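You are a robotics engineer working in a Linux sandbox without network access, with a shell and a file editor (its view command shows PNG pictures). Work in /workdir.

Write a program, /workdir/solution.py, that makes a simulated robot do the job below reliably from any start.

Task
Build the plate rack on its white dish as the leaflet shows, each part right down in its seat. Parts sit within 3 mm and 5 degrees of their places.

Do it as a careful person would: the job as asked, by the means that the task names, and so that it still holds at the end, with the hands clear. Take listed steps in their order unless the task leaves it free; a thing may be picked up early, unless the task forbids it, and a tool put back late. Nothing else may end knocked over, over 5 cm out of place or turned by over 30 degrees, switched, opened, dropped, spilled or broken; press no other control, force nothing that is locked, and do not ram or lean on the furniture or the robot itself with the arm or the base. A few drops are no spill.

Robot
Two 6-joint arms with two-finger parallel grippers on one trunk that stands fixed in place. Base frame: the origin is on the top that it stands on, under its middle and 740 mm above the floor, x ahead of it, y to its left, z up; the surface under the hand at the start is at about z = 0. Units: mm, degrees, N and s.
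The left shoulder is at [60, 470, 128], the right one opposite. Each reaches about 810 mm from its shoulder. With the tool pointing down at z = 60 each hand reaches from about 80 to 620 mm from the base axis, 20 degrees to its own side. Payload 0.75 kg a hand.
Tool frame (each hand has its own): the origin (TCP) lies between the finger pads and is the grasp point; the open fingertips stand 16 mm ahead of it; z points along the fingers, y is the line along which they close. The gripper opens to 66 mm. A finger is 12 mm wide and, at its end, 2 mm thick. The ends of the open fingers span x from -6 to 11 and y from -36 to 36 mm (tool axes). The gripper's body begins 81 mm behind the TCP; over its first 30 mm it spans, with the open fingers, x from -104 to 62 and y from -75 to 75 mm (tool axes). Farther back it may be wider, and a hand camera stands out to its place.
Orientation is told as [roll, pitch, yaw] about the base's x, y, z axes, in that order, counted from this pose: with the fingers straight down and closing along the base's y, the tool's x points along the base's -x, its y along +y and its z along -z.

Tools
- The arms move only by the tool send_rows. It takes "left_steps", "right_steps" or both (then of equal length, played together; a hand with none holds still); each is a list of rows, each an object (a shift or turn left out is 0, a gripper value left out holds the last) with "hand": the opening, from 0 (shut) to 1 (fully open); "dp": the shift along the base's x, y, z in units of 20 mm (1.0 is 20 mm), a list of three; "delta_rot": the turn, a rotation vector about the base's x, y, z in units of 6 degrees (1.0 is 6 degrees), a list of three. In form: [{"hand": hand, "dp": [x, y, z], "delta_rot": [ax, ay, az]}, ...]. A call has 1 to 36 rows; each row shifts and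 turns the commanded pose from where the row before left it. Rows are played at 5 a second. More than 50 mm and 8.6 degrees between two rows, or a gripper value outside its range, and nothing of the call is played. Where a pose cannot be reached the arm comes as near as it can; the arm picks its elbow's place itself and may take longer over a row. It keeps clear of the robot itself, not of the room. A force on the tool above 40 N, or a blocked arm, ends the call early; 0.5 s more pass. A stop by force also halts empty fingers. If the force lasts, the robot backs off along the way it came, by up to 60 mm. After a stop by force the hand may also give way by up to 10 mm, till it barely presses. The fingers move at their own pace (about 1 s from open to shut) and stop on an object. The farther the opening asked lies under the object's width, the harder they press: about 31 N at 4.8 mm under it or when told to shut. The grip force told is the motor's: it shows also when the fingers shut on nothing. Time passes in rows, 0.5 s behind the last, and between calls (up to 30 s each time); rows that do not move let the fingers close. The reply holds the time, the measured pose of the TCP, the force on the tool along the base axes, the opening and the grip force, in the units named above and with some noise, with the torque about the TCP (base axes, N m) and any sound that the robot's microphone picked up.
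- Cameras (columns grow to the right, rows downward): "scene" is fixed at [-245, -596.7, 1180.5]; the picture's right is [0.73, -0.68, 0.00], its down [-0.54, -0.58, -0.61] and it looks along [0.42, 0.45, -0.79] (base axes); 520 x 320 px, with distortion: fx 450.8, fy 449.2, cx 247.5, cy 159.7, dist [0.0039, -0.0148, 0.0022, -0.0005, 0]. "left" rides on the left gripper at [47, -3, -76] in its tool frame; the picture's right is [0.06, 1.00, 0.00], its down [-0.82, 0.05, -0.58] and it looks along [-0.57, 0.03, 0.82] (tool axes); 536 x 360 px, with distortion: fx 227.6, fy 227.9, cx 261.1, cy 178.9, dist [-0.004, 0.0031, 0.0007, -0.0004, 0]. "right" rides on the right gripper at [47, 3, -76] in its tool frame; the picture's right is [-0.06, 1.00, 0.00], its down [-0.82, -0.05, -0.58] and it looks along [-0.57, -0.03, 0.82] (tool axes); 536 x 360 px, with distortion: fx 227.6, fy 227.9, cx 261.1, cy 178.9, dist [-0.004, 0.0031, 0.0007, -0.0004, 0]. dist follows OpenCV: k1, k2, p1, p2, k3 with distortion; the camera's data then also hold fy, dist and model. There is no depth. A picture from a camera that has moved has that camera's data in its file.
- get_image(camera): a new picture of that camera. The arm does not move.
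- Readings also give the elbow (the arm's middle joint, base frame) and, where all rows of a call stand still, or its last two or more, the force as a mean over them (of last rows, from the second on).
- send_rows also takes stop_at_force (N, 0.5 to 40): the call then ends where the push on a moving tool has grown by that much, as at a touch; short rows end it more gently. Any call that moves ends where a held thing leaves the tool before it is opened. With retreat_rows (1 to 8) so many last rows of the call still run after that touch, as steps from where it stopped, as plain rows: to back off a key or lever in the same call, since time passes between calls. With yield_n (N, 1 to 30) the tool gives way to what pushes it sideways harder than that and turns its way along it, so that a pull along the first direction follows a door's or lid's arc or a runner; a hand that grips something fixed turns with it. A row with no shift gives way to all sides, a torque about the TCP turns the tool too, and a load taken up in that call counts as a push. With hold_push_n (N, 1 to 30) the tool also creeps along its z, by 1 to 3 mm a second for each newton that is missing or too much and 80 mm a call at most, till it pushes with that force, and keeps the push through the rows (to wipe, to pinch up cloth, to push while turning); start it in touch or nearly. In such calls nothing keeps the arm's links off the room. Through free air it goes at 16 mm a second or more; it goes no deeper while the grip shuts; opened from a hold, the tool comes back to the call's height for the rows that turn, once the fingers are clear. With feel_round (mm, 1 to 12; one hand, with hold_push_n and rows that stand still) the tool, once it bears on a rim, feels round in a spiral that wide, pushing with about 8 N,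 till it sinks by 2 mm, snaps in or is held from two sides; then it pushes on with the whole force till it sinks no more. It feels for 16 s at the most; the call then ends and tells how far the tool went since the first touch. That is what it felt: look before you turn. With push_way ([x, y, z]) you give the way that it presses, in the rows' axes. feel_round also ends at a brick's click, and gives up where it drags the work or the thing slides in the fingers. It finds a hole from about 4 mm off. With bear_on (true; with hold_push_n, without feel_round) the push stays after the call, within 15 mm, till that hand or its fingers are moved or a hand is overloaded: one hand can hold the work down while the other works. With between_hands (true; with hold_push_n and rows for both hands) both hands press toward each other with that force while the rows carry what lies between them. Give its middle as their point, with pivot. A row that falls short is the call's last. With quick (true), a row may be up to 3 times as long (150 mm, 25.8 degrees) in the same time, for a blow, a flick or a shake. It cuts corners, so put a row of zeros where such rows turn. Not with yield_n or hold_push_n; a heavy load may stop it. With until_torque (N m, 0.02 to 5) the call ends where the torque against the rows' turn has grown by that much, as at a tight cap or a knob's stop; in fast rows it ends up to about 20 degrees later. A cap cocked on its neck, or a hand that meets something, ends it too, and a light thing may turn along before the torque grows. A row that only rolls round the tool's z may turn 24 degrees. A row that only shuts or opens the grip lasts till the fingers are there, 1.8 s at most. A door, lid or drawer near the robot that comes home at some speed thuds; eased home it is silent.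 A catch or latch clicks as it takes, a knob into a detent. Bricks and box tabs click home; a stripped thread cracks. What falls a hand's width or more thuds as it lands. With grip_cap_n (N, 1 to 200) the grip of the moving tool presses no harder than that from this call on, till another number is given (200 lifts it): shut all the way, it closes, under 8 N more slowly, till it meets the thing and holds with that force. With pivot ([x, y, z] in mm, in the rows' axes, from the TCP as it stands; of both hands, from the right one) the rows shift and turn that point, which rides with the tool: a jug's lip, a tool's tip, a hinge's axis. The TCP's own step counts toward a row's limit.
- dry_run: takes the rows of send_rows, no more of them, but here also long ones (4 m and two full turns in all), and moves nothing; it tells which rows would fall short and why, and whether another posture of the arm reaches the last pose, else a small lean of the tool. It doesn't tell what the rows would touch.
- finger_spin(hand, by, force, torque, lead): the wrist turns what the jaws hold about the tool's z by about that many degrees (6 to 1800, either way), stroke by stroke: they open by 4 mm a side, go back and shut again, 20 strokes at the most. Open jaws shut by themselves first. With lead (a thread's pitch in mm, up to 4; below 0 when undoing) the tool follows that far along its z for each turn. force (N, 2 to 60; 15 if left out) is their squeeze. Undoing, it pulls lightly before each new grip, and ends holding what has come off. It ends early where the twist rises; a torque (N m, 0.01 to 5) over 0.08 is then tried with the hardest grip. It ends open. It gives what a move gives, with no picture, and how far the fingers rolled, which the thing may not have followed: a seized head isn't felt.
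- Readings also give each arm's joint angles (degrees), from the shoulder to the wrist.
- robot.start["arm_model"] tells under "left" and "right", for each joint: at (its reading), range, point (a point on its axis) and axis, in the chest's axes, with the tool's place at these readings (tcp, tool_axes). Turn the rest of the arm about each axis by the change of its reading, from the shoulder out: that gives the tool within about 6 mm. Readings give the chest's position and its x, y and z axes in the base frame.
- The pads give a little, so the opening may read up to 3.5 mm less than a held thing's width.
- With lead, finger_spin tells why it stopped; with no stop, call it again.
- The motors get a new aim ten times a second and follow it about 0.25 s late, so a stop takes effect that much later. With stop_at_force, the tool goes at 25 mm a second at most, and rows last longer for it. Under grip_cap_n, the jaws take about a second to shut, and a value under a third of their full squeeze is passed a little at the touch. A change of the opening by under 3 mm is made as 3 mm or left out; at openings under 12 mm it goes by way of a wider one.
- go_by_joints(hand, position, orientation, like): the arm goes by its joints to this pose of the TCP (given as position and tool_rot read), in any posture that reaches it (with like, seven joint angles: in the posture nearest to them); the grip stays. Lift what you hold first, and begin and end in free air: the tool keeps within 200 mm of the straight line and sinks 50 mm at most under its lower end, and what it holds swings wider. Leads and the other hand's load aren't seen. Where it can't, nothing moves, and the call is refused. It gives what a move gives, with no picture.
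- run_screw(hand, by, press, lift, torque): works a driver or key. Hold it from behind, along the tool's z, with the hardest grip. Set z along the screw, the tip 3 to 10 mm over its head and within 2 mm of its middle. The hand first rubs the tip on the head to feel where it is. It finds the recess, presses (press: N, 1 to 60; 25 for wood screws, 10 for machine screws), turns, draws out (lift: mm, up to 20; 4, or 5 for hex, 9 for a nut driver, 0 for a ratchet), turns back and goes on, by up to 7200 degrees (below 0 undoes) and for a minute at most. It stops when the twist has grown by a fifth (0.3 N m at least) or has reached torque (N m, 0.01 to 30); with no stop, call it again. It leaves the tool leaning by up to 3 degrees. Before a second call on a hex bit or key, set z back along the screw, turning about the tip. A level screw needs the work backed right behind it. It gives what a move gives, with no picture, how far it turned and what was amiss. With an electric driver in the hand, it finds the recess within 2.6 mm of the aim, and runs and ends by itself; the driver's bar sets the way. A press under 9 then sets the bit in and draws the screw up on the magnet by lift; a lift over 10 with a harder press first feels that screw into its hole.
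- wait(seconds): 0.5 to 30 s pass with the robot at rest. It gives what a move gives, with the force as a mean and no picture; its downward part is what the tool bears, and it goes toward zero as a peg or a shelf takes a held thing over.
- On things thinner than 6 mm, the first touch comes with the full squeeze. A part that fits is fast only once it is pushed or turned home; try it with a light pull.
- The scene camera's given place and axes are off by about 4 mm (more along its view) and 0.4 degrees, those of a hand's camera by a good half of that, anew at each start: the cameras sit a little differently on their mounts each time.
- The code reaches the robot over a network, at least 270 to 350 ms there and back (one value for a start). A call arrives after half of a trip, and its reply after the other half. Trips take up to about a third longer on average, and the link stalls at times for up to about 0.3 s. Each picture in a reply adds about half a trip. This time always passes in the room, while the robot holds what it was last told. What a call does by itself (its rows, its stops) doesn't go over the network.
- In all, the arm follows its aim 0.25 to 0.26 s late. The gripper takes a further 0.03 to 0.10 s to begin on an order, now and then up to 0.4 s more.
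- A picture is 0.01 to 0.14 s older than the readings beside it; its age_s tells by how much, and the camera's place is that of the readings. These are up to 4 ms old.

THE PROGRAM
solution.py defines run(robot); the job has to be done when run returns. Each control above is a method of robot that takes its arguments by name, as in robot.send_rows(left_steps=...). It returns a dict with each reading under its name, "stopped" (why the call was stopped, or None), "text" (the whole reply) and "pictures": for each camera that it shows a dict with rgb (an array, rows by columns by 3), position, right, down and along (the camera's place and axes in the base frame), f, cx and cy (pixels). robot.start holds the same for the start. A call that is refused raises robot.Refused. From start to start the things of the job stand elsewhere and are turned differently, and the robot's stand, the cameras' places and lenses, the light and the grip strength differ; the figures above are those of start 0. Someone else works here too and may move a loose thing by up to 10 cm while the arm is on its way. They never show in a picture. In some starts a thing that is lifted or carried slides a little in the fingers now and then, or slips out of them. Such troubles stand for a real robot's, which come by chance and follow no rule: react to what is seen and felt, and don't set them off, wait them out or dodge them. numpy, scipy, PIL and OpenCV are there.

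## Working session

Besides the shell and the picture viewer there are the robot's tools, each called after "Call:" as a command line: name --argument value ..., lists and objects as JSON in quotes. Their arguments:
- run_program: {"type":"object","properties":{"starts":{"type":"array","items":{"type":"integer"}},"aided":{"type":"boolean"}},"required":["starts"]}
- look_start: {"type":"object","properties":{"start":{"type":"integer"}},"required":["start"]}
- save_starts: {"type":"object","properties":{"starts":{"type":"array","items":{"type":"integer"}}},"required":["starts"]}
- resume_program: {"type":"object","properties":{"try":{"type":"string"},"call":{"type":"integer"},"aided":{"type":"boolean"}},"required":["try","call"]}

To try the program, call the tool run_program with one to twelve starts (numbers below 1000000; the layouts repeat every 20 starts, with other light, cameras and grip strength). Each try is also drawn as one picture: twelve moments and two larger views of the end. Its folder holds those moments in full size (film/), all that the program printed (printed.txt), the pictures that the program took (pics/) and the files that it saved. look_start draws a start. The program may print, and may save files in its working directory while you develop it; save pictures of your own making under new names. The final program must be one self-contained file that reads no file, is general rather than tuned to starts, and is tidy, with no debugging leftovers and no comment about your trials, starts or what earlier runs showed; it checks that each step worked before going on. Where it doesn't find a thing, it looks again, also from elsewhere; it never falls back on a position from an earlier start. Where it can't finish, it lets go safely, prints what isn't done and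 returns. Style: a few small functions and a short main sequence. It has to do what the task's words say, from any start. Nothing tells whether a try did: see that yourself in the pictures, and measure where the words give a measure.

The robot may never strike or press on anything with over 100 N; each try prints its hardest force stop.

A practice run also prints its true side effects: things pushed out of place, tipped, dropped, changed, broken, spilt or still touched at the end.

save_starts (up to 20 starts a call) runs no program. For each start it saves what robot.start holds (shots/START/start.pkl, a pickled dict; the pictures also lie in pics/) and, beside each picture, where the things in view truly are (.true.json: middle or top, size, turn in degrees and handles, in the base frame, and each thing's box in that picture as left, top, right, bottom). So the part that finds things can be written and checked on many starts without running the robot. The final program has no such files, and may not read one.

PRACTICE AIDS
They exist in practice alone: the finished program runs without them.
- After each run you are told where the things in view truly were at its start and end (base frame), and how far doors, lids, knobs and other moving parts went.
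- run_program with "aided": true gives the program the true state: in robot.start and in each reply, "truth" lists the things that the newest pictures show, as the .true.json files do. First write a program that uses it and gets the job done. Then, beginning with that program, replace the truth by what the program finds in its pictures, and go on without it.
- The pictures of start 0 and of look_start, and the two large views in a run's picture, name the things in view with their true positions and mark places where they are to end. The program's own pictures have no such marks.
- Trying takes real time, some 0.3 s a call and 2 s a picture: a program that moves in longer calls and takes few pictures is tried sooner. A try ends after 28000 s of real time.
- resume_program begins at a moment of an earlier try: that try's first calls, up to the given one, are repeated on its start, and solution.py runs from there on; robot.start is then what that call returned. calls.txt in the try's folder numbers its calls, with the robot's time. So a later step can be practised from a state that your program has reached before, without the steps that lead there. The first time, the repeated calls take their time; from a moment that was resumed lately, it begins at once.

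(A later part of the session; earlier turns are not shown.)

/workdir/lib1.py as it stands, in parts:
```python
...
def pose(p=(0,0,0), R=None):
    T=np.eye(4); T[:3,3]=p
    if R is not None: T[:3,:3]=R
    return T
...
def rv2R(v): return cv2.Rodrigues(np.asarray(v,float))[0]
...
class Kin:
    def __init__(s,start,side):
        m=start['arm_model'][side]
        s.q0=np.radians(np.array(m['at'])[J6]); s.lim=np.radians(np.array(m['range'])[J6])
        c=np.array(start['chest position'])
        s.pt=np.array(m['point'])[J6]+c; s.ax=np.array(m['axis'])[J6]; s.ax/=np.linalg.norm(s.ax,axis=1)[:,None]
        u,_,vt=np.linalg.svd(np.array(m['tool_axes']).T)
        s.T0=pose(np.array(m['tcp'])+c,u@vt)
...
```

Call:
run_program --starts '[3,15,5]'

```text
start 3: the program ran to its end; ended at 147 s after 116 calls; force stops 0; side effects: none; picture: runs/005_start3/film.png
truly, at the start (base frame, mm): cross bar middle [421.0, 314.0, 36.0], turned -90.0 degrees; cross bar middle [476.0, 314.0, 36.0], turned -90.0 degrees; long rail middle [446.0, -1.0, 34.0], turned -90.0 degrees; long rail middle [492.0, -1.0, 34.0], turned -90.0 degrees; plate hoop middle [291.0, 404.0, 69.0], turned -90.0 degrees; plate hoop middle [291.0, 368.0, 69.0], turned -90.0 degrees; plate hoop middle [291.0, 332.0, 69.0], turned -90.0 degrees; plate hoop middle [291.0, 296.0, 69.0], turned -90.0 degrees; plate hoop middle [291.0, 260.0, 69.0], turned -90.0 degrees; plate hoop middle [291.0, 224.0, 69.0], turned -90.0 degrees; glass peg middle [451.0, -239.0, 75.0], turned -90.0 degrees; glass peg middle [451.0, -287.0, 75.0], turned -90.0 degrees; glass peg middle [451.0, -335.0, 75.0], turned -90.0 degrees; glass peg middle [451.0, -383.0, 75.0], turned -90.0 degrees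; cutlery cup middle [259.0, -250.0, 59.0], turned 112.0 degrees; cup divider middle [299.0, -366.0, 66.0], turned -90.0 degrees
truly, at the end (base frame, mm): cross bar middle [421.0, 314.0, 36.0], turned -90.0 degrees; cross bar middle [476.0, 314.0, 36.0], turned -90.0 degrees; long rail middle [446.0, -1.0, 34.0], turned -90.0 degrees; long rail middle [492.0, -1.0, 34.0], turned -90.0 degrees; plate hoop middle [291.0, 404.0, 69.0], turned -90.0 degrees; plate hoop middle [291.0, 368.0, 69.0], turned -90.0 degrees; plate hoop middle [291.0, 332.0, 69.0], turned -90.0 degrees; plate hoop middle [291.0, 296.0, 69.0], turned -90.0 degrees; plate hoop middle [291.0, 260.0, 69.0], turned -90.0 degrees; plate hoop middle [291.0, 224.0, 69.0], turned -90.0 degrees; glass peg middle [451.0, -239.0, 75.0], turned -90.0 degrees; glass peg middle [451.0, -287.0, 75.0], turned -90.0 degrees; glass peg middle [451.0, -335.0, 75.0], turned -90.0 degrees; glass peg middle [451.0, -383.0, 75.0], turned -90.0 degrees; cutlery cup middle [259.0, -250.0, 59.0], turned 112.0 degrees; cup divider middle [299.0, -366.0, 66.0], turned -90.0 degrees

start 15: the program ran to its end; ended at 161 s after 116 calls; force stops 0; side effects: none; picture: runs/005_start15/film.png
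truly, at the start (base frame, mm): cross bar middle [421.0, 314.0, 36.0], turned -90.0 degrees; cross bar middle [476.0, 314.0, 36.0], turned -90.0 degrees; long rail middle [446.0, -1.0, 34.0], turned -90.0 degrees; long rail middle [492.0, -1.0, 34.0], turned -90.0 degrees; plate hoop middle [291.0, 404.0, 69.0], turned -90.0 degrees; plate hoop middle [291.0, 368.0, 69.0], turned -90.0 degrees; plate hoop middle [291.0, 332.0, 69.0], turned -90.0 degrees; plate hoop middle [291.0, 296.0, 69.0], turned -90.0 degrees; plate hoop middle [291.0, 260.0, 69.0], turned -90.0 degrees; plate hoop middle [291.0, 224.0, 69.0], turned -90.0 degrees; glass peg middle [451.0, -239.0, 75.0], turned -90.0 degrees; glass peg middle [451.0, -287.0, 75.0], turned -90.0 degrees; glass peg middle [451.0, -335.0, 75.0], turned -90.0 degrees; glass peg middle [451.0, -383.0, 75.0], turned -90.0 degrees; cutlery cup middle [258.0, -222.0, 59.0], turned -90.0 degrees; cup divider middle [299.0, -366.0, 66.0], turned -90.0 degrees
truly, at the end (base frame, mm): cross bar middle [421.0, 314.0, 36.0], turned -90.0 degrees; cross bar middle [476.0, 314.0, 36.0], turned -90.0 degrees; long rail middle [446.0, -1.0, 34.0], turned -90.0 degrees; long rail middle [492.0, -1.0, 34.0], turned -90.0 degrees; plate hoop middle [291.0, 404.0, 69.0], turned -90.0 degrees; plate hoop middle [291.0, 368.0, 69.0], turned -90.0 degrees; plate hoop middle [291.0, 332.0, 69.0], turned -90.0 degrees; plate hoop middle [291.0, 296.0, 69.0], turned -90.0 degrees; plate hoop middle [291.0, 260.0, 69.0], turned -90.0 degrees; plate hoop middle [291.0, 224.0, 69.0], turned -90.0 degrees; glass peg middle [451.0, -239.0, 75.0], turned -90.0 degrees; glass peg middle [451.0, -287.0, 75.0], turned -90.0 degrees;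 glass peg middle [451.0, -335.0, 75.0], turned -90.0 degrees; glass peg middle [451.0, -383.0, 75.0], turned -90.0 degrees; cutlery cup middle [258.0, -222.0, 59.0], turned -90.0 degrees; cup divider middle [299.0, -366.0, 66.0], turned -90.0 degrees

start 5: the program ran to its end; ended at 161 s after 116 calls; force stops 0; side effects: none; picture: runs/005_start5/film.png
truly, at the start (base frame, mm): cross bar middle [421.0, 314.0, 36.0], turned -90.0 degrees; cross bar middle [476.0, 314.0, 36.0], turned -90.0 degrees; long rail middle [446.0, -1.0, 34.0], turned -90.0 degrees; long rail middle [492.0, -1.0, 34.0], turned -90.0 degrees; plate hoop middle [291.0, 404.0, 69.0], turned -90.0 degrees; plate hoop middle [291.0, 368.0, 69.0], turned -90.0 degrees; plate hoop middle [291.0, 332.0, 69.0], turned -90.0 degrees; plate hoop middle [291.0, 296.0, 69.0], turned -90.0 degrees; plate hoop middle [291.0, 260.0, 69.0], turned -90.0 degrees; plate hoop middle [291.0, 224.0, 69.0], turned -90.0 degrees; glass peg middle [451.0, -239.0, 75.0], turned -90.0 degrees; glass peg middle [451.0, -287.0, 75.0], turned -90.0 degrees; glass peg middle [451.0, -335.0, 75.0], turned -90.0 degrees; glass peg middle [451.0, -383.0, 75.0], turned -90.0 degrees; cutlery cup middle [199.0, -277.0, 59.0], turned -141.0 degrees; cup divider middle [299.0, -366.0, 66.0], turned -90.0 degrees
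truly, at the end (base frame, mm): cross bar middle [421.0, 314.0, 36.0], turned -90.0 degrees; cross bar middle [476.0, 314.0, 36.0], turned -90.0 degrees; long rail middle [446.0, -1.0, 34.0], turned -90.0 degrees; long rail middle [492.0, -1.0, 34.0], turned -90.0 degrees; plate hoop middle [291.0, 404.0, 69.0], turned -90.0 degrees; plate hoop middle [291.0, 368.0, 69.0], turned -90.0 degrees; plate hoop middle [291.0, 332.0, 69.0], turned -90.0 degrees; plate hoop middle [291.0, 296.0, 69.0], turned -90.0 degrees; plate hoop middle [291.0, 260.0, 69.0], turned -90.0 degrees; plate hoop middle [291.0, 224.0, 69.0], turned -90.0 degrees; glass peg middle [451.0, -239.0, 75.0], turned -90.0 degrees; glass peg middle [451.0, -287.0, 75.0], turned -90.0 degrees; glass peg middle [451.0, -335.0, 75.0], turned -90.0 degrees; glass peg middle [451.0, -383.0, 75.0], turned -90.0 degrees; cutlery cup middle [199.0, -277.0, 59.0], turned -141.0 degrees; cup divider middle [299.0, -366.0, 66.0], turned -90.0 degrees
```

```bash
cd /workdir; ls runs; cat > sheet.py <<'EOF'
import pickle,cv2,numpy as np,sys
def sheet(ims,cols,out,scale=1,labels=None):
    o=[]
    for i,m in enumerate(ims):
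        m=np.ascontiguousarray(m[:,:,::-1])
        if scale!=1: m=cv2.resize(m,None,fx=scale,fy=scale,interpolation=cv2.INTER_CUBIC if scale>1 else cv2.INTER_AREA)
        if labels: cv2.putText(m,str(labels[i]),(5,16),0,.5,(0,255,255),1)
        o.append(m)
    H=max(m.shape[0] for m in o);W=max(m.shape[1] for m in o)
    o=[np.pad(m,((0,H-m.shape[0]),(0,W-m.shape[1]),(0,0))) for m in o]
    while len(o)%cols: o.append(o[0]*0)
    cv2.imwrite(out,np.vstack([np.hstack(o[i:i+cols]) for i in range(0,len(o),cols)]))
EOF
python -c "
from sheet import *
import glob
L=pickle.load(open(glob.glob('runs/*_start3/log.pkl') and sorted(glob.glob('runs/*_start3/log.pkl'))[-1],'rb'))
I=[1,3,5,7,8,10,11,12,13,15,16,18]
sheet([L[i]['pic']['rgb'] for i in I],3,'v/a.png',1,I)
I=[20,22,24,27,29,30,32,33,34,35,36,37]
sheet([L[i]['pic']['rgb'] for i in I],3,'v/b.png',1,I)
"
```

```text
002_start1
003_start3
004_start3
005_start15
005_start3
005_start5
```

View /workdir/v/a.png

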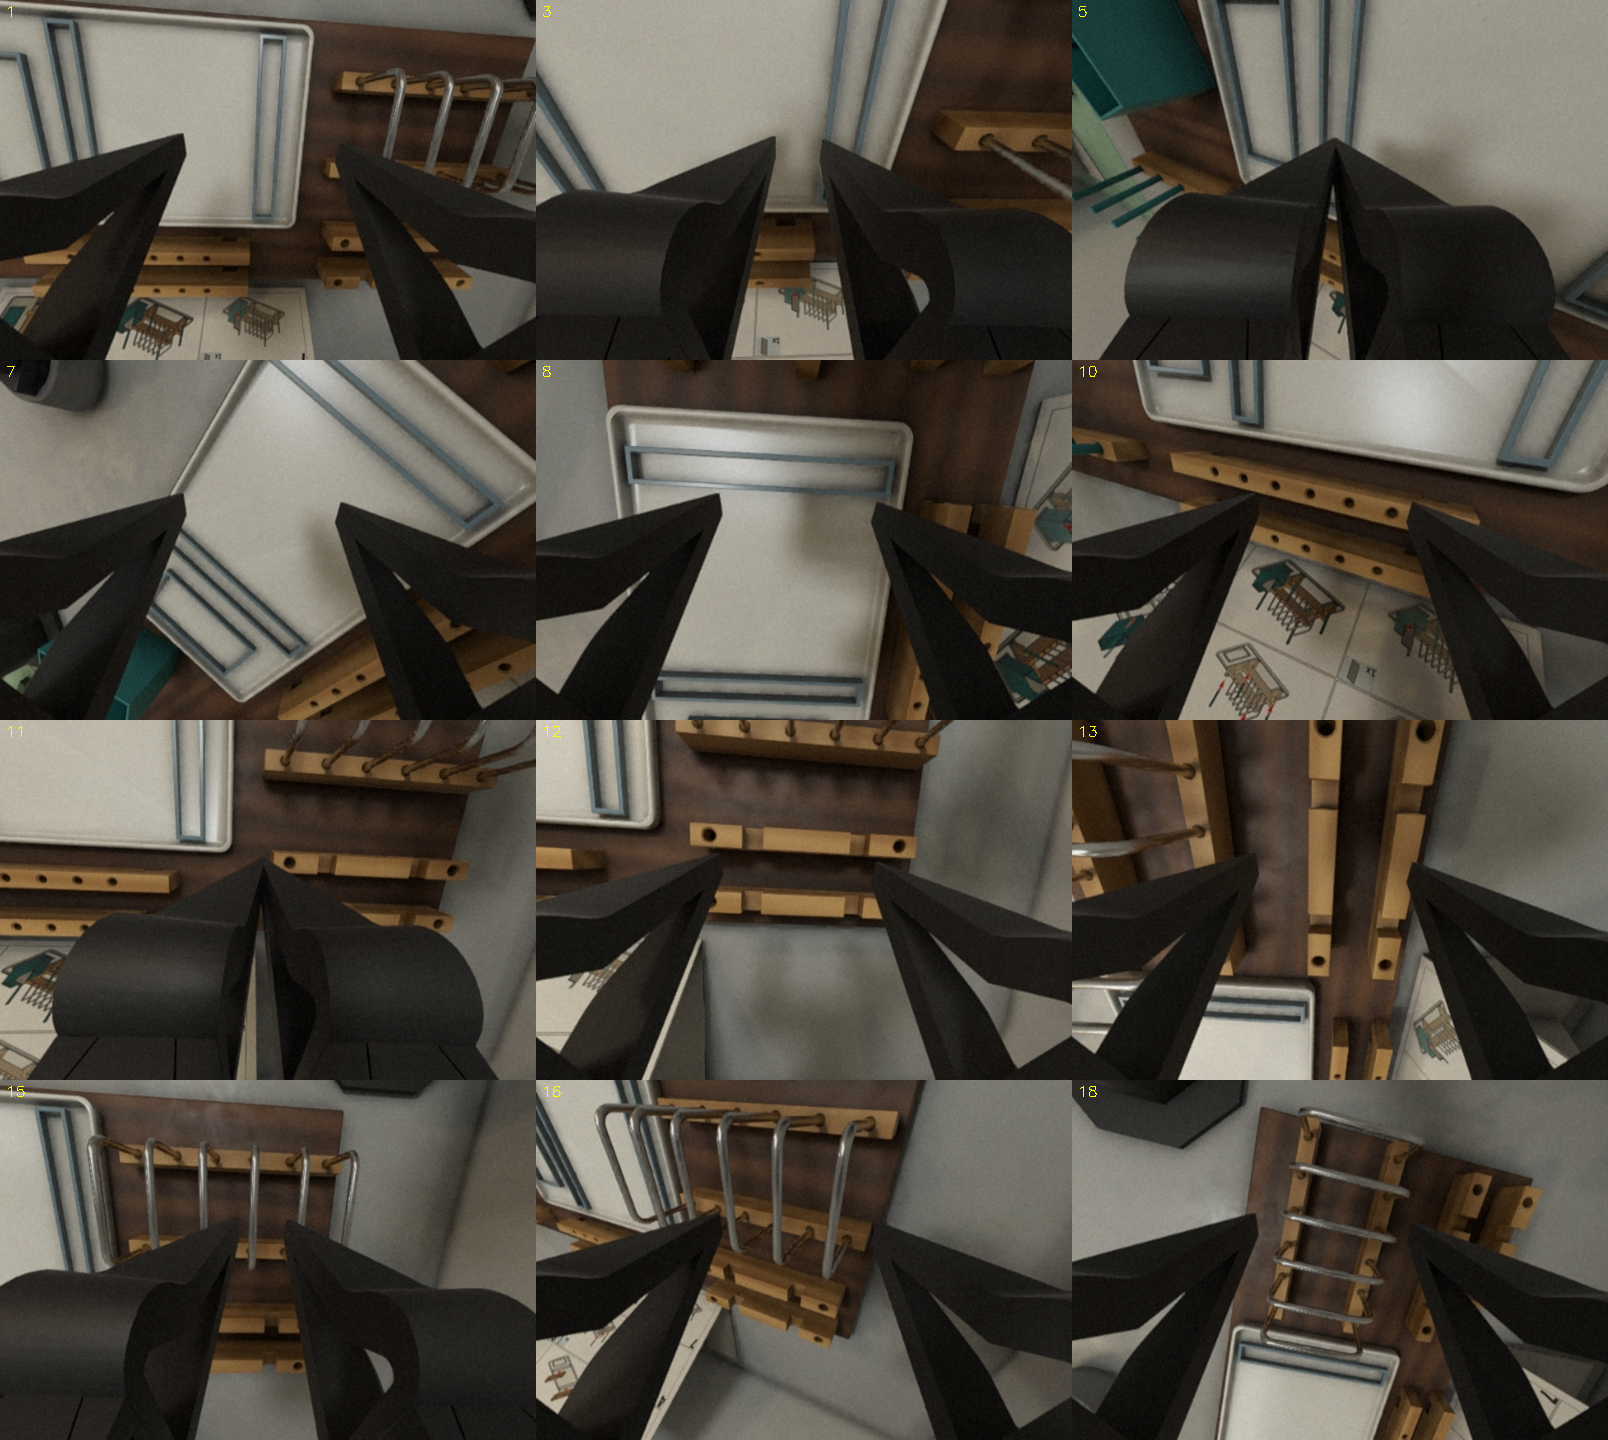

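View /workdir/v/b.png

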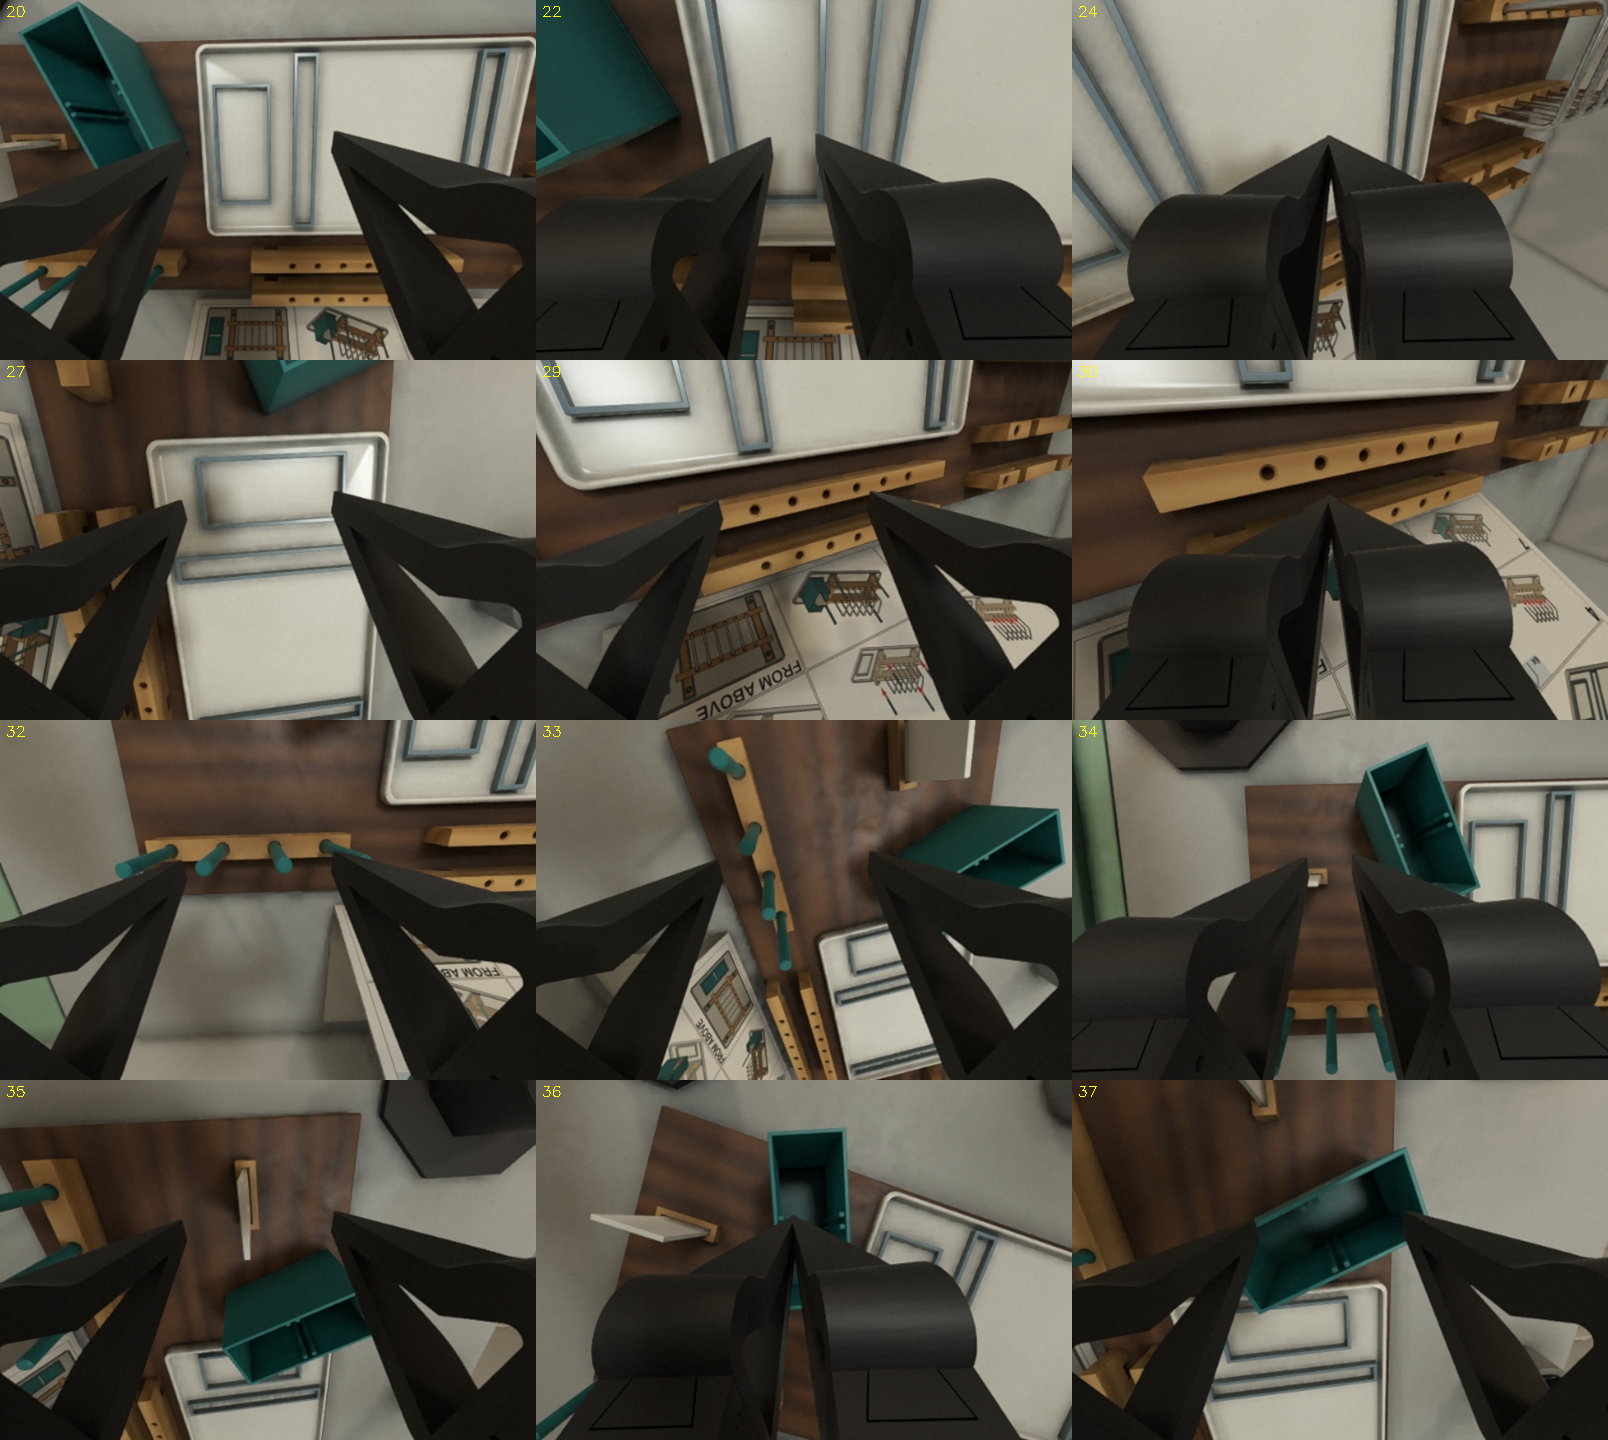

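```bash
cd /workdir; cat > crop.py <<'EOF'
import pickle,cv2,numpy as np
def crop(img,x0,y0,w,h,s=5,gain=1.0,grid=10):
    m=cv2.resize(np.clip(img[y0:y0+h,x0:x0+w].astype(float)*gain,0,255).astype(np.uint8),None,fx=s,fy=s,interpolation=cv2.INTER_CUBIC)
    m=np.ascontiguousarray(m)
    if grid:
        for x in range(-(-x0//grid)*grid,x0+w,grid):
            X=int((x-x0+.5)*s);cv2.line(m,(X,0),(X,5),(255,255,0),1)
            if x%(2*grid)==0: cv2.putText(m,str(x),(X-10,16),0,.35,(255,255,0),1)
        for y in range(-(-y0//grid)*grid,y0+h,grid):
            Y=int((y-y0+.5)*s);cv2.line(m,(0,Y),(5,Y),(255,255,0),1)
            if y%(2*grid)==0: cv2.putText(m,str(y),(6,Y+4),0,.35,(255,255,0),1)
    return m
EOF
python -c "
from sheet import *
from crop import *
L=pickle.load(open('runs/005_start3/log.pkl','rb'))
g=lambda i:L[i]['pic']['rgb']
sheet([crop(g(13),220,0,160,110,5,1.3),crop(g(30),60,60,160,110,5,1.3),crop(g(29),100,0,160,110,5),crop(g(37),200,100,160,110,5,2.5),crop(g(16),250,10,160,110,5,1.4),crop(g(35),180,70,160,110,5,1.3)],2,'v/a.png')
"
```

```text
(no output)
```

View /workdir/v/a.png

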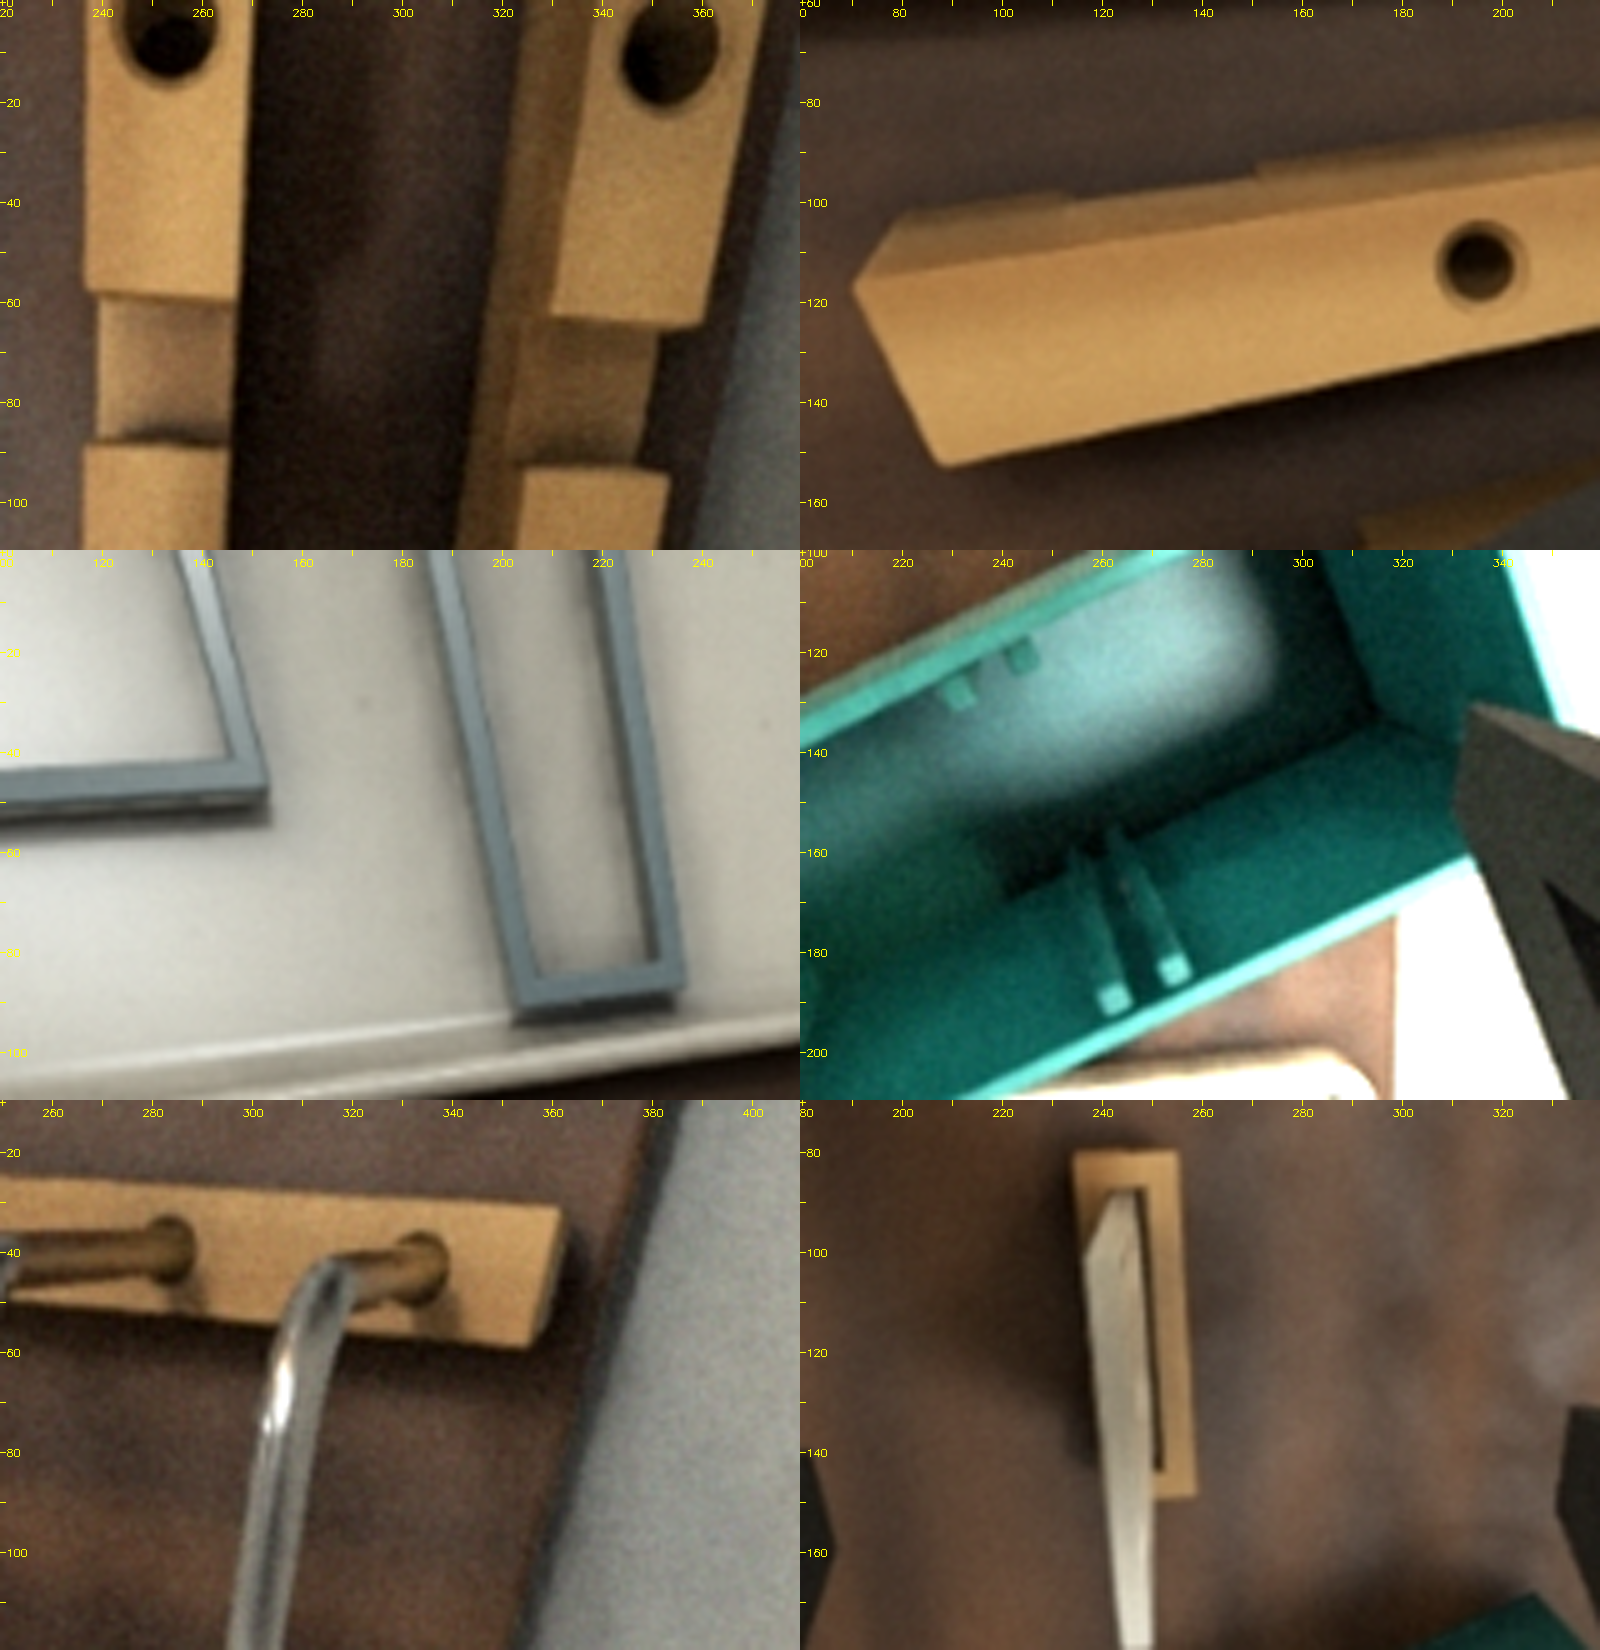

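```bash
cd /workdir
cat > m0.py <<'EOF'
from lib1 import *
from sheet import *
from crop import *
from scipy.optimize import least_squares
def camT(p):
    u,_,vt=np.linalg.svd(np.array([p['right'],p['down'],p['along']]).T); return pose(p['position'],u@vt)
def proj(p,T,X):
    c=(np.atleast_2d(X)-T[:3,3])@T[:3,:3]; x=c[:,:2]/c[:,2:]; k1,k2,p1,p2,_=p['dist']; r=(x**2).sum(1)
    a,b=x.T; f=1+k1*r+k2*r*r
    return np.c_[(a*f+2*p1*a*b+p2*(r+2*a*a))*p['f']+p['cx'],(b*f+p1*(r+2*b*b)+2*p2*a*b)*p['fy']+p['cy']]
def rect(p,T,z,x0,x1,y0,y1,s=3):
    ys,xs=np.meshgrid(np.arange(y0,y1,1/s),np.arange(x0,x1,1/s))
    uv=proj(p,T,np.c_[xs.ravel(),ys.ravel(),xs.ravel()*0+z]).reshape(*xs.shape,2).astype(np.float32)
    m=cv2.remap(p['rgb'],uv[...,0],uv[...,1],cv2.INTER_CUBIC)
    for y in range(-(-y0//20)*20,y1,20):
        cv2.line(m,((y-y0)*s,0),((y-y0)*s,6),(255,255,0));cv2.putText(m,str(y),((y-y0)*s-12,18),0,.35,(255,255,0))
    for x in range(-(-x0//20)*20,x1,20):
        cv2.line(m,(0,(x-x0)*s),(6,(x-x0)*s),(255,255,0));cv2.putText(m,str(x),(8,(x-x0)*s+4),0,.35,(255,255,0))
    return m
if __name__=='__main__':
    L=pickle.load(open('runs/005_start3/log.pkl','rb'))
    sheet([crop(L[20]['pic']['rgb'],0,0,536,360,3,1.2,20)],1,'v/a.png')
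EOF
python m0.py
```

```text
(no output)
```

View /workdir/v/a.png

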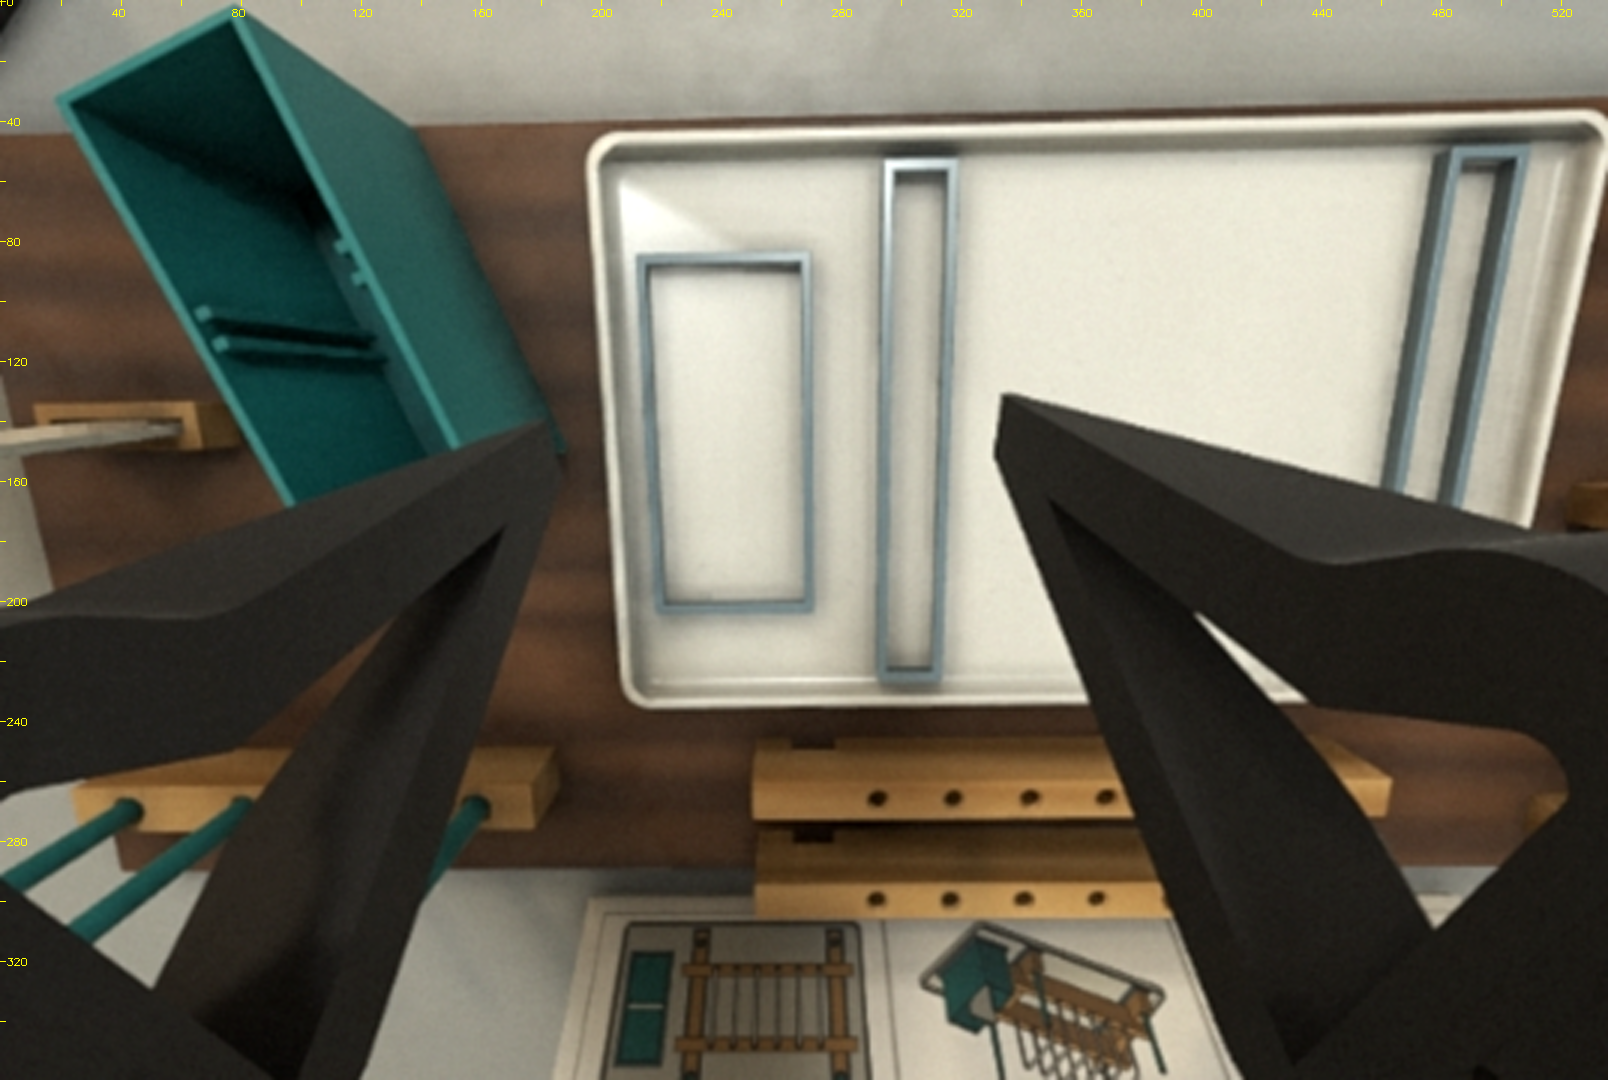

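```bash
cd /workdir; cat > m1.py <<'EOF'
from m0 import *
L=pickle.load(open('runs/005_start3/log.pkl','rb'))
p=L[20]['pic'];T0=camT(p)
X=np.array([(438,-126,52),(454,-126,52),(438,124,52),(454,124,52),(438,-126,16),(484,-126,52),(500,-126,52),(188.2,-248.4,101),(209.2,-300.4,101),(188.2,-248.4,16),(308.8,-199.6,16)])
U=(np.array([(752,782),(752,820),(1391,778),(1388,815),(757,740),(755,884),(756,917),(236,5),(57,97),(412,126),(566,450)])+.5)/3-.5
def TT(x): return pose(T0[:3,3]+x[:3],rv2R(x[3:])@T0[:3,:3])
r=least_squares(lambda x:(proj(p,TT(x),X)-U).ravel(),np.zeros(6))
print(r.x[:3],np.degrees(r.x[3:]),r.fun.round(1))
T=TT(r.x)
def back(uv,z):
    uv=(np.array(uv)+.5)/3-.5
    return least_squares(lambda x:(proj(p,T,[x[0],x[1],z])[0]-uv),[300,0]).x.round(1)
for n,uv,z in [('cupframe',(638,254),27),('',(811,251),27),('',(813,612),27),('',(656,614),27),('bar1',(885,159),27),('',(958,158),27),('',(941,682),27),('',(879,682),27),('bar2',(1452,146),27),('',(1528,145),27),
  ('dish',(900,121),30),('',(590,200),30),('',(900,707),30),('',(1560,390),30),('board',(450,125),16),('',(1500,99),16),('',(122,870),16),('',(1500,866),16),
  ('holes',(877,797),52),('',(953,797),52),('',(1030,797),52),('',(1106,797),52),('notch',(792,739),16),('',(836,739),16),('pegstand',(533,785),40),('',(532,829),40),('',(74,788),40),('',(478,806),40),('',(130,811),40),('divstand',(35,404),40),('',(194,402),40),('',(200,450),40)]:
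    print(n,back(uv,z))
for i,pts in [(12,[]),]: pass
sheet([rect(p,T,27,170,520,-220,220,3)],1,'v/a.png')
EOF
python m1.py
```

```text
[ 8.22871005 -8.19353364  9.54115496] [0.2671144  3.99179886 2.61378916] [-0.3 -0.   0.1 -0.6  0.5 -0.1 -0.6 -0.1 -0.2 -0.8 -0.3  0.1 -0.3  0.5
 -0.2 -0.8 -1.   0.4  1.5  1.7  1.3 -0.2]
cupframe [ 235.9 -164.6]
 [ 236.2 -100. ]
 [ 376.3 -100.4]
 [ 376.3 -165.5]
bar1 [205.3 -72.8]
 [205.5 -46.4]
 [407.6 -46.9]
 [407.3 -72.9]
bar2 [205.3 129.3]
 [205.6 155.8]
dish [193.9 -68. ]
 [ 217.6 -180.5]
 [417.2 -64.4]
 [291.3 181.4]
board [ 186.4 -235.5]
 [186.5 153.4]
 [ 503.  -428.4]
 [504.2 212.9]
holes [444.9 -76.3]
 [445.2 -46.3]
 [445.4 -16. ]
 [445.6  13.9]
notch [ 438.8 -110. ]
 [439.  -90.4]
pegstand [ 446.  -218.2]
 [ 466.4 -220.5]
 [ 445.6 -413.2]
 [ 455.5 -242.4]
 [ 456.6 -391.6]
divstand [ 286.9 -392.2]
 [ 287.2 -331.8]
 [ 305.1 -332.9]
```

```bash
cd /workdir; python -c "
from sheet import *
ims=[];lab=[]
for s in range(20):
    st=pickle.load(open(f'shots/{s}/start.pkl','rb'))
    c='left' if s in (0,10,14,4,6,7,12,13,16,9) else 'right'
    ims.append(st['pictures'][c]['rgb']);lab.append(s)
    p=st['pictures'][c];print(s,p['f'],p['cx'],p['cy'],p['dist'],p['rgb'].shape,st['pictures']['scene']['f'],st['pictures']['scene']['rgb'].shape)
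sheet(ims,5,'v/a.png',.65,lab)
"
```

```text
0 227.6 261.1 178.9 [-0.004   0.0031  0.0007 -0.0004  0.    ] (360, 536, 3) 450.8 (320, 520, 3)
1 227.6 261.1 178.9 [-0.004   0.0031  0.0007 -0.0004  0.    ] (360, 536, 3) 450.8 (320, 520, 3)
2 227.6 261.1 178.9 [-0.004   0.0031  0.0007 -0.0004  0.    ] (360, 536, 3) 450.8 (320, 520, 3)
3 227.6 261.1 178.9 [-0.004   0.0031  0.0007 -0.0004  0.    ] (360, 536, 3) 450.8 (320, 520, 3)
4 227.6 261.1 178.9 [-0.004   0.0031  0.0007 -0.0004  0.    ] (360, 536, 3) 359.0 (320, 520, 3)
5 227.6 261.1 178.9 [-0.004   0.0031  0.0007 -0.0004  0.    ] (360, 536, 3) 450.8 (320, 520, 3)
6 227.6 261.1 178.9 [-0.004   0.0031  0.0007 -0.0004  0.    ] (360, 536, 3) 450.8 (320, 520, 3)
7 227.6 261.1 178.9 [-0.004   0.0031  0.0007 -0.0004  0.    ] (360, 536, 3) 450.8 (320, 520, 3)
8 227.6 261.1 178.9 [-0.004   0.0031  0.0007 -0.0004  0.    ] (360, 536, 3) 358.0 (320, 520, 3)
9 227.6 261.1 178.9 [-0.004   0.0031  0.0007 -0.0004  0.    ] (360, 536, 3) 450.8 (320, 520, 3)
10 227.6 261.1 178.9 [-0.004   0.0031  0.0007 -0.0004  0.    ] (360, 536, 3) 391.0 (320, 520, 3)
11 227.6 261.1 178.9 [-0.004   0.0031  0.0007 -0.0004  0.    ] (360, 536, 3) 450.8 (320, 520, 3)
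12 227.6 261.1 178.9 [-0.004   0.0031  0.0007 -0.0004  0.    ] (360, 536, 3) 450.8 (320, 520, 3)
13 227.6 261.1 178.9 [-0.004   0.0031  0.0007 -0.0004  0.    ] (360, 536, 3) 450.8 (320, 520, 3)
14 227.6 261.1 178.9 [-0.004   0.0031  0.0007 -0.0004  0.    ] (360, 536, 3) 337.3 (320, 520, 3)
15 227.6 261.1 178.9 [-0.004   0.0031  0.0007 -0.0004  0.    ] (360, 536, 3) 450.8 (320, 520, 3)
16 227.6 261.1 178.9 [-0.004   0.0031  0.0007 -0.0004  0.    ] (360, 536, 3) 426.5 (320, 520, 3)
17 227.6 261.1 178.9 [-0.004   0.0031  0.0007 -0.0004  0.    ] (360, 536, 3) 450.8 (320, 520, 3)
18 227.6 261.1 178.9 [-0.004   0.0031  0.0007 -0.0004  0.    ] (360, 536, 3) 450.8 (320, 520, 3)
19 227.6 261.1 178.9 [-0.004   0.0031  0.0007 -0.0004  0.    ] (360, 536, 3) 450.8 (320, 520, 3)
```

View /workdir/v/a.png

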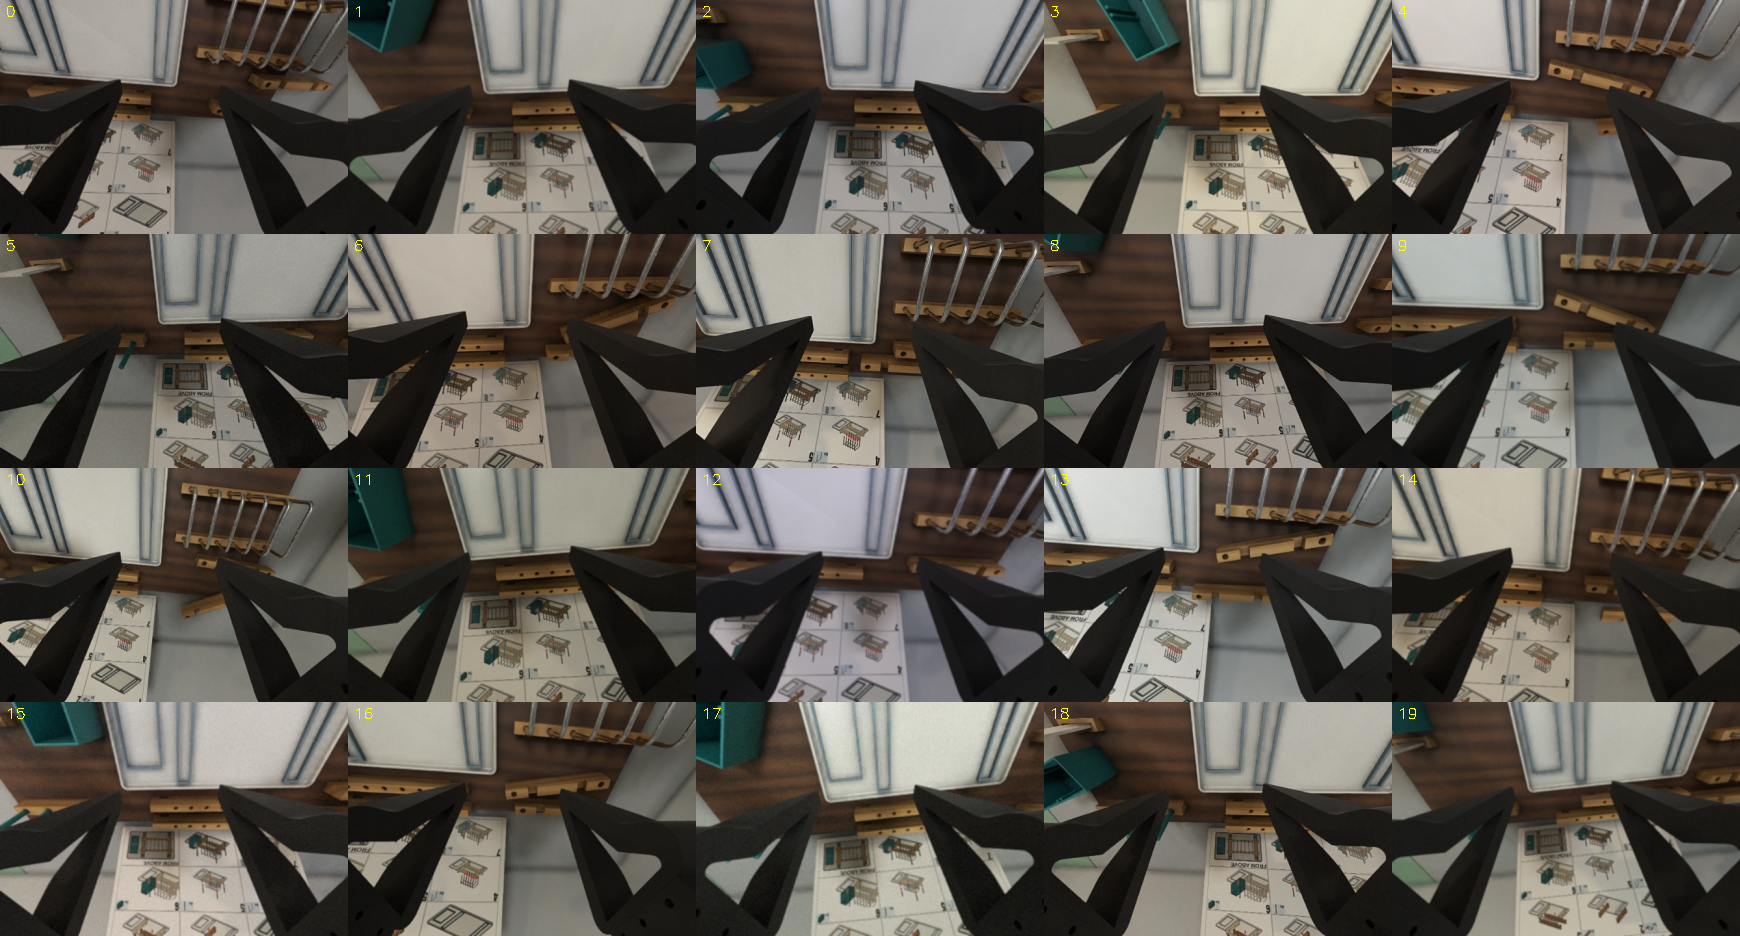

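```bash
cd /workdir; cat > m2.py <<'EOF'
from m0 import *
def white_of(rgb):
    f=cv2.GaussianBlur(rgb,(0,0),2).reshape(-1,3).astype(np.float32); g=f.min(1)
    return np.median(f[g>np.percentile(g,90)],axis=0)
def sig(x): return 1/(1+np.exp(-np.clip(x,-30,30)))
def classes(rgb,w):
    f=cv2.GaussianBlur(rgb.astype(np.float32),(0,0),.6)/w
    l=np.log(f+.04); u=l[...,0]-l[...,1]; v=l[...,1]-l[...,2]; y=f.max(2)
    wood=sig((v-.31)/.035)*sig((u-.08)/.03)
    teal=sig((-u-.45)/.06)
    blue=sig((-u-v-.09)/.03)*(1-teal)*sig((y-.2)/.03)
    return wood,teal,blue,u,v
ims=[]
for s,I in ((3,[12,16,35]),(15,[13,29,37]),(5,[10,18,32])):
    L=pickle.load(open(f'runs/005_start{s}/log.pkl','rb'))
    for i in I:
        w=white_of(L[0]['pictures'][L[i]['side']]['rgb']);print(s,w)
        a=classes(L[i]['pic']['rgb'],w)
        ims.append((np.dstack(a[:3])*255).astype(np.uint8))
sheet(ims,3,'v/a.png')
L=pickle.load(open(f'runs/005_start15/log.pkl','rb'))
for side in ('left','right'):
  out=[]
  for k in (0,2,4):
    st=[e['pic']['rgb'].max(2) for j,e in enumerate([e for e in L[1:-1] if e['side']==side]) if (j%6==k or (k==0 and j%6 in(1,3,5)))]
    out.append(np.max(st,0))
    print([e['reply'][side+'_opening'] for e in L[1:-1] if e['side']==side][k])
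  np.save('v/f_'+side,np.array(out))
sheet([crop(np.dstack([m]*3),0,110,536,250,2,1.5,20) for s in('left','right') for m in np.load('v/f_'+s+'.npy')][:3],1,'v/b.png')
EOF
python m2.py
```

```text
3 [179. 175. 162.]
3 [179. 175. 162.]
3 [217. 214. 196.]
15 [196. 195. 190.]
15 [201. 195. 188.]
15 [201. 195. 188.]
5 [176. 175. 160.]
5 [176. 175. 160.]
5 [158. 158. 151.]
66.0
19.7
0.0
66.0
19.2
0.0
```

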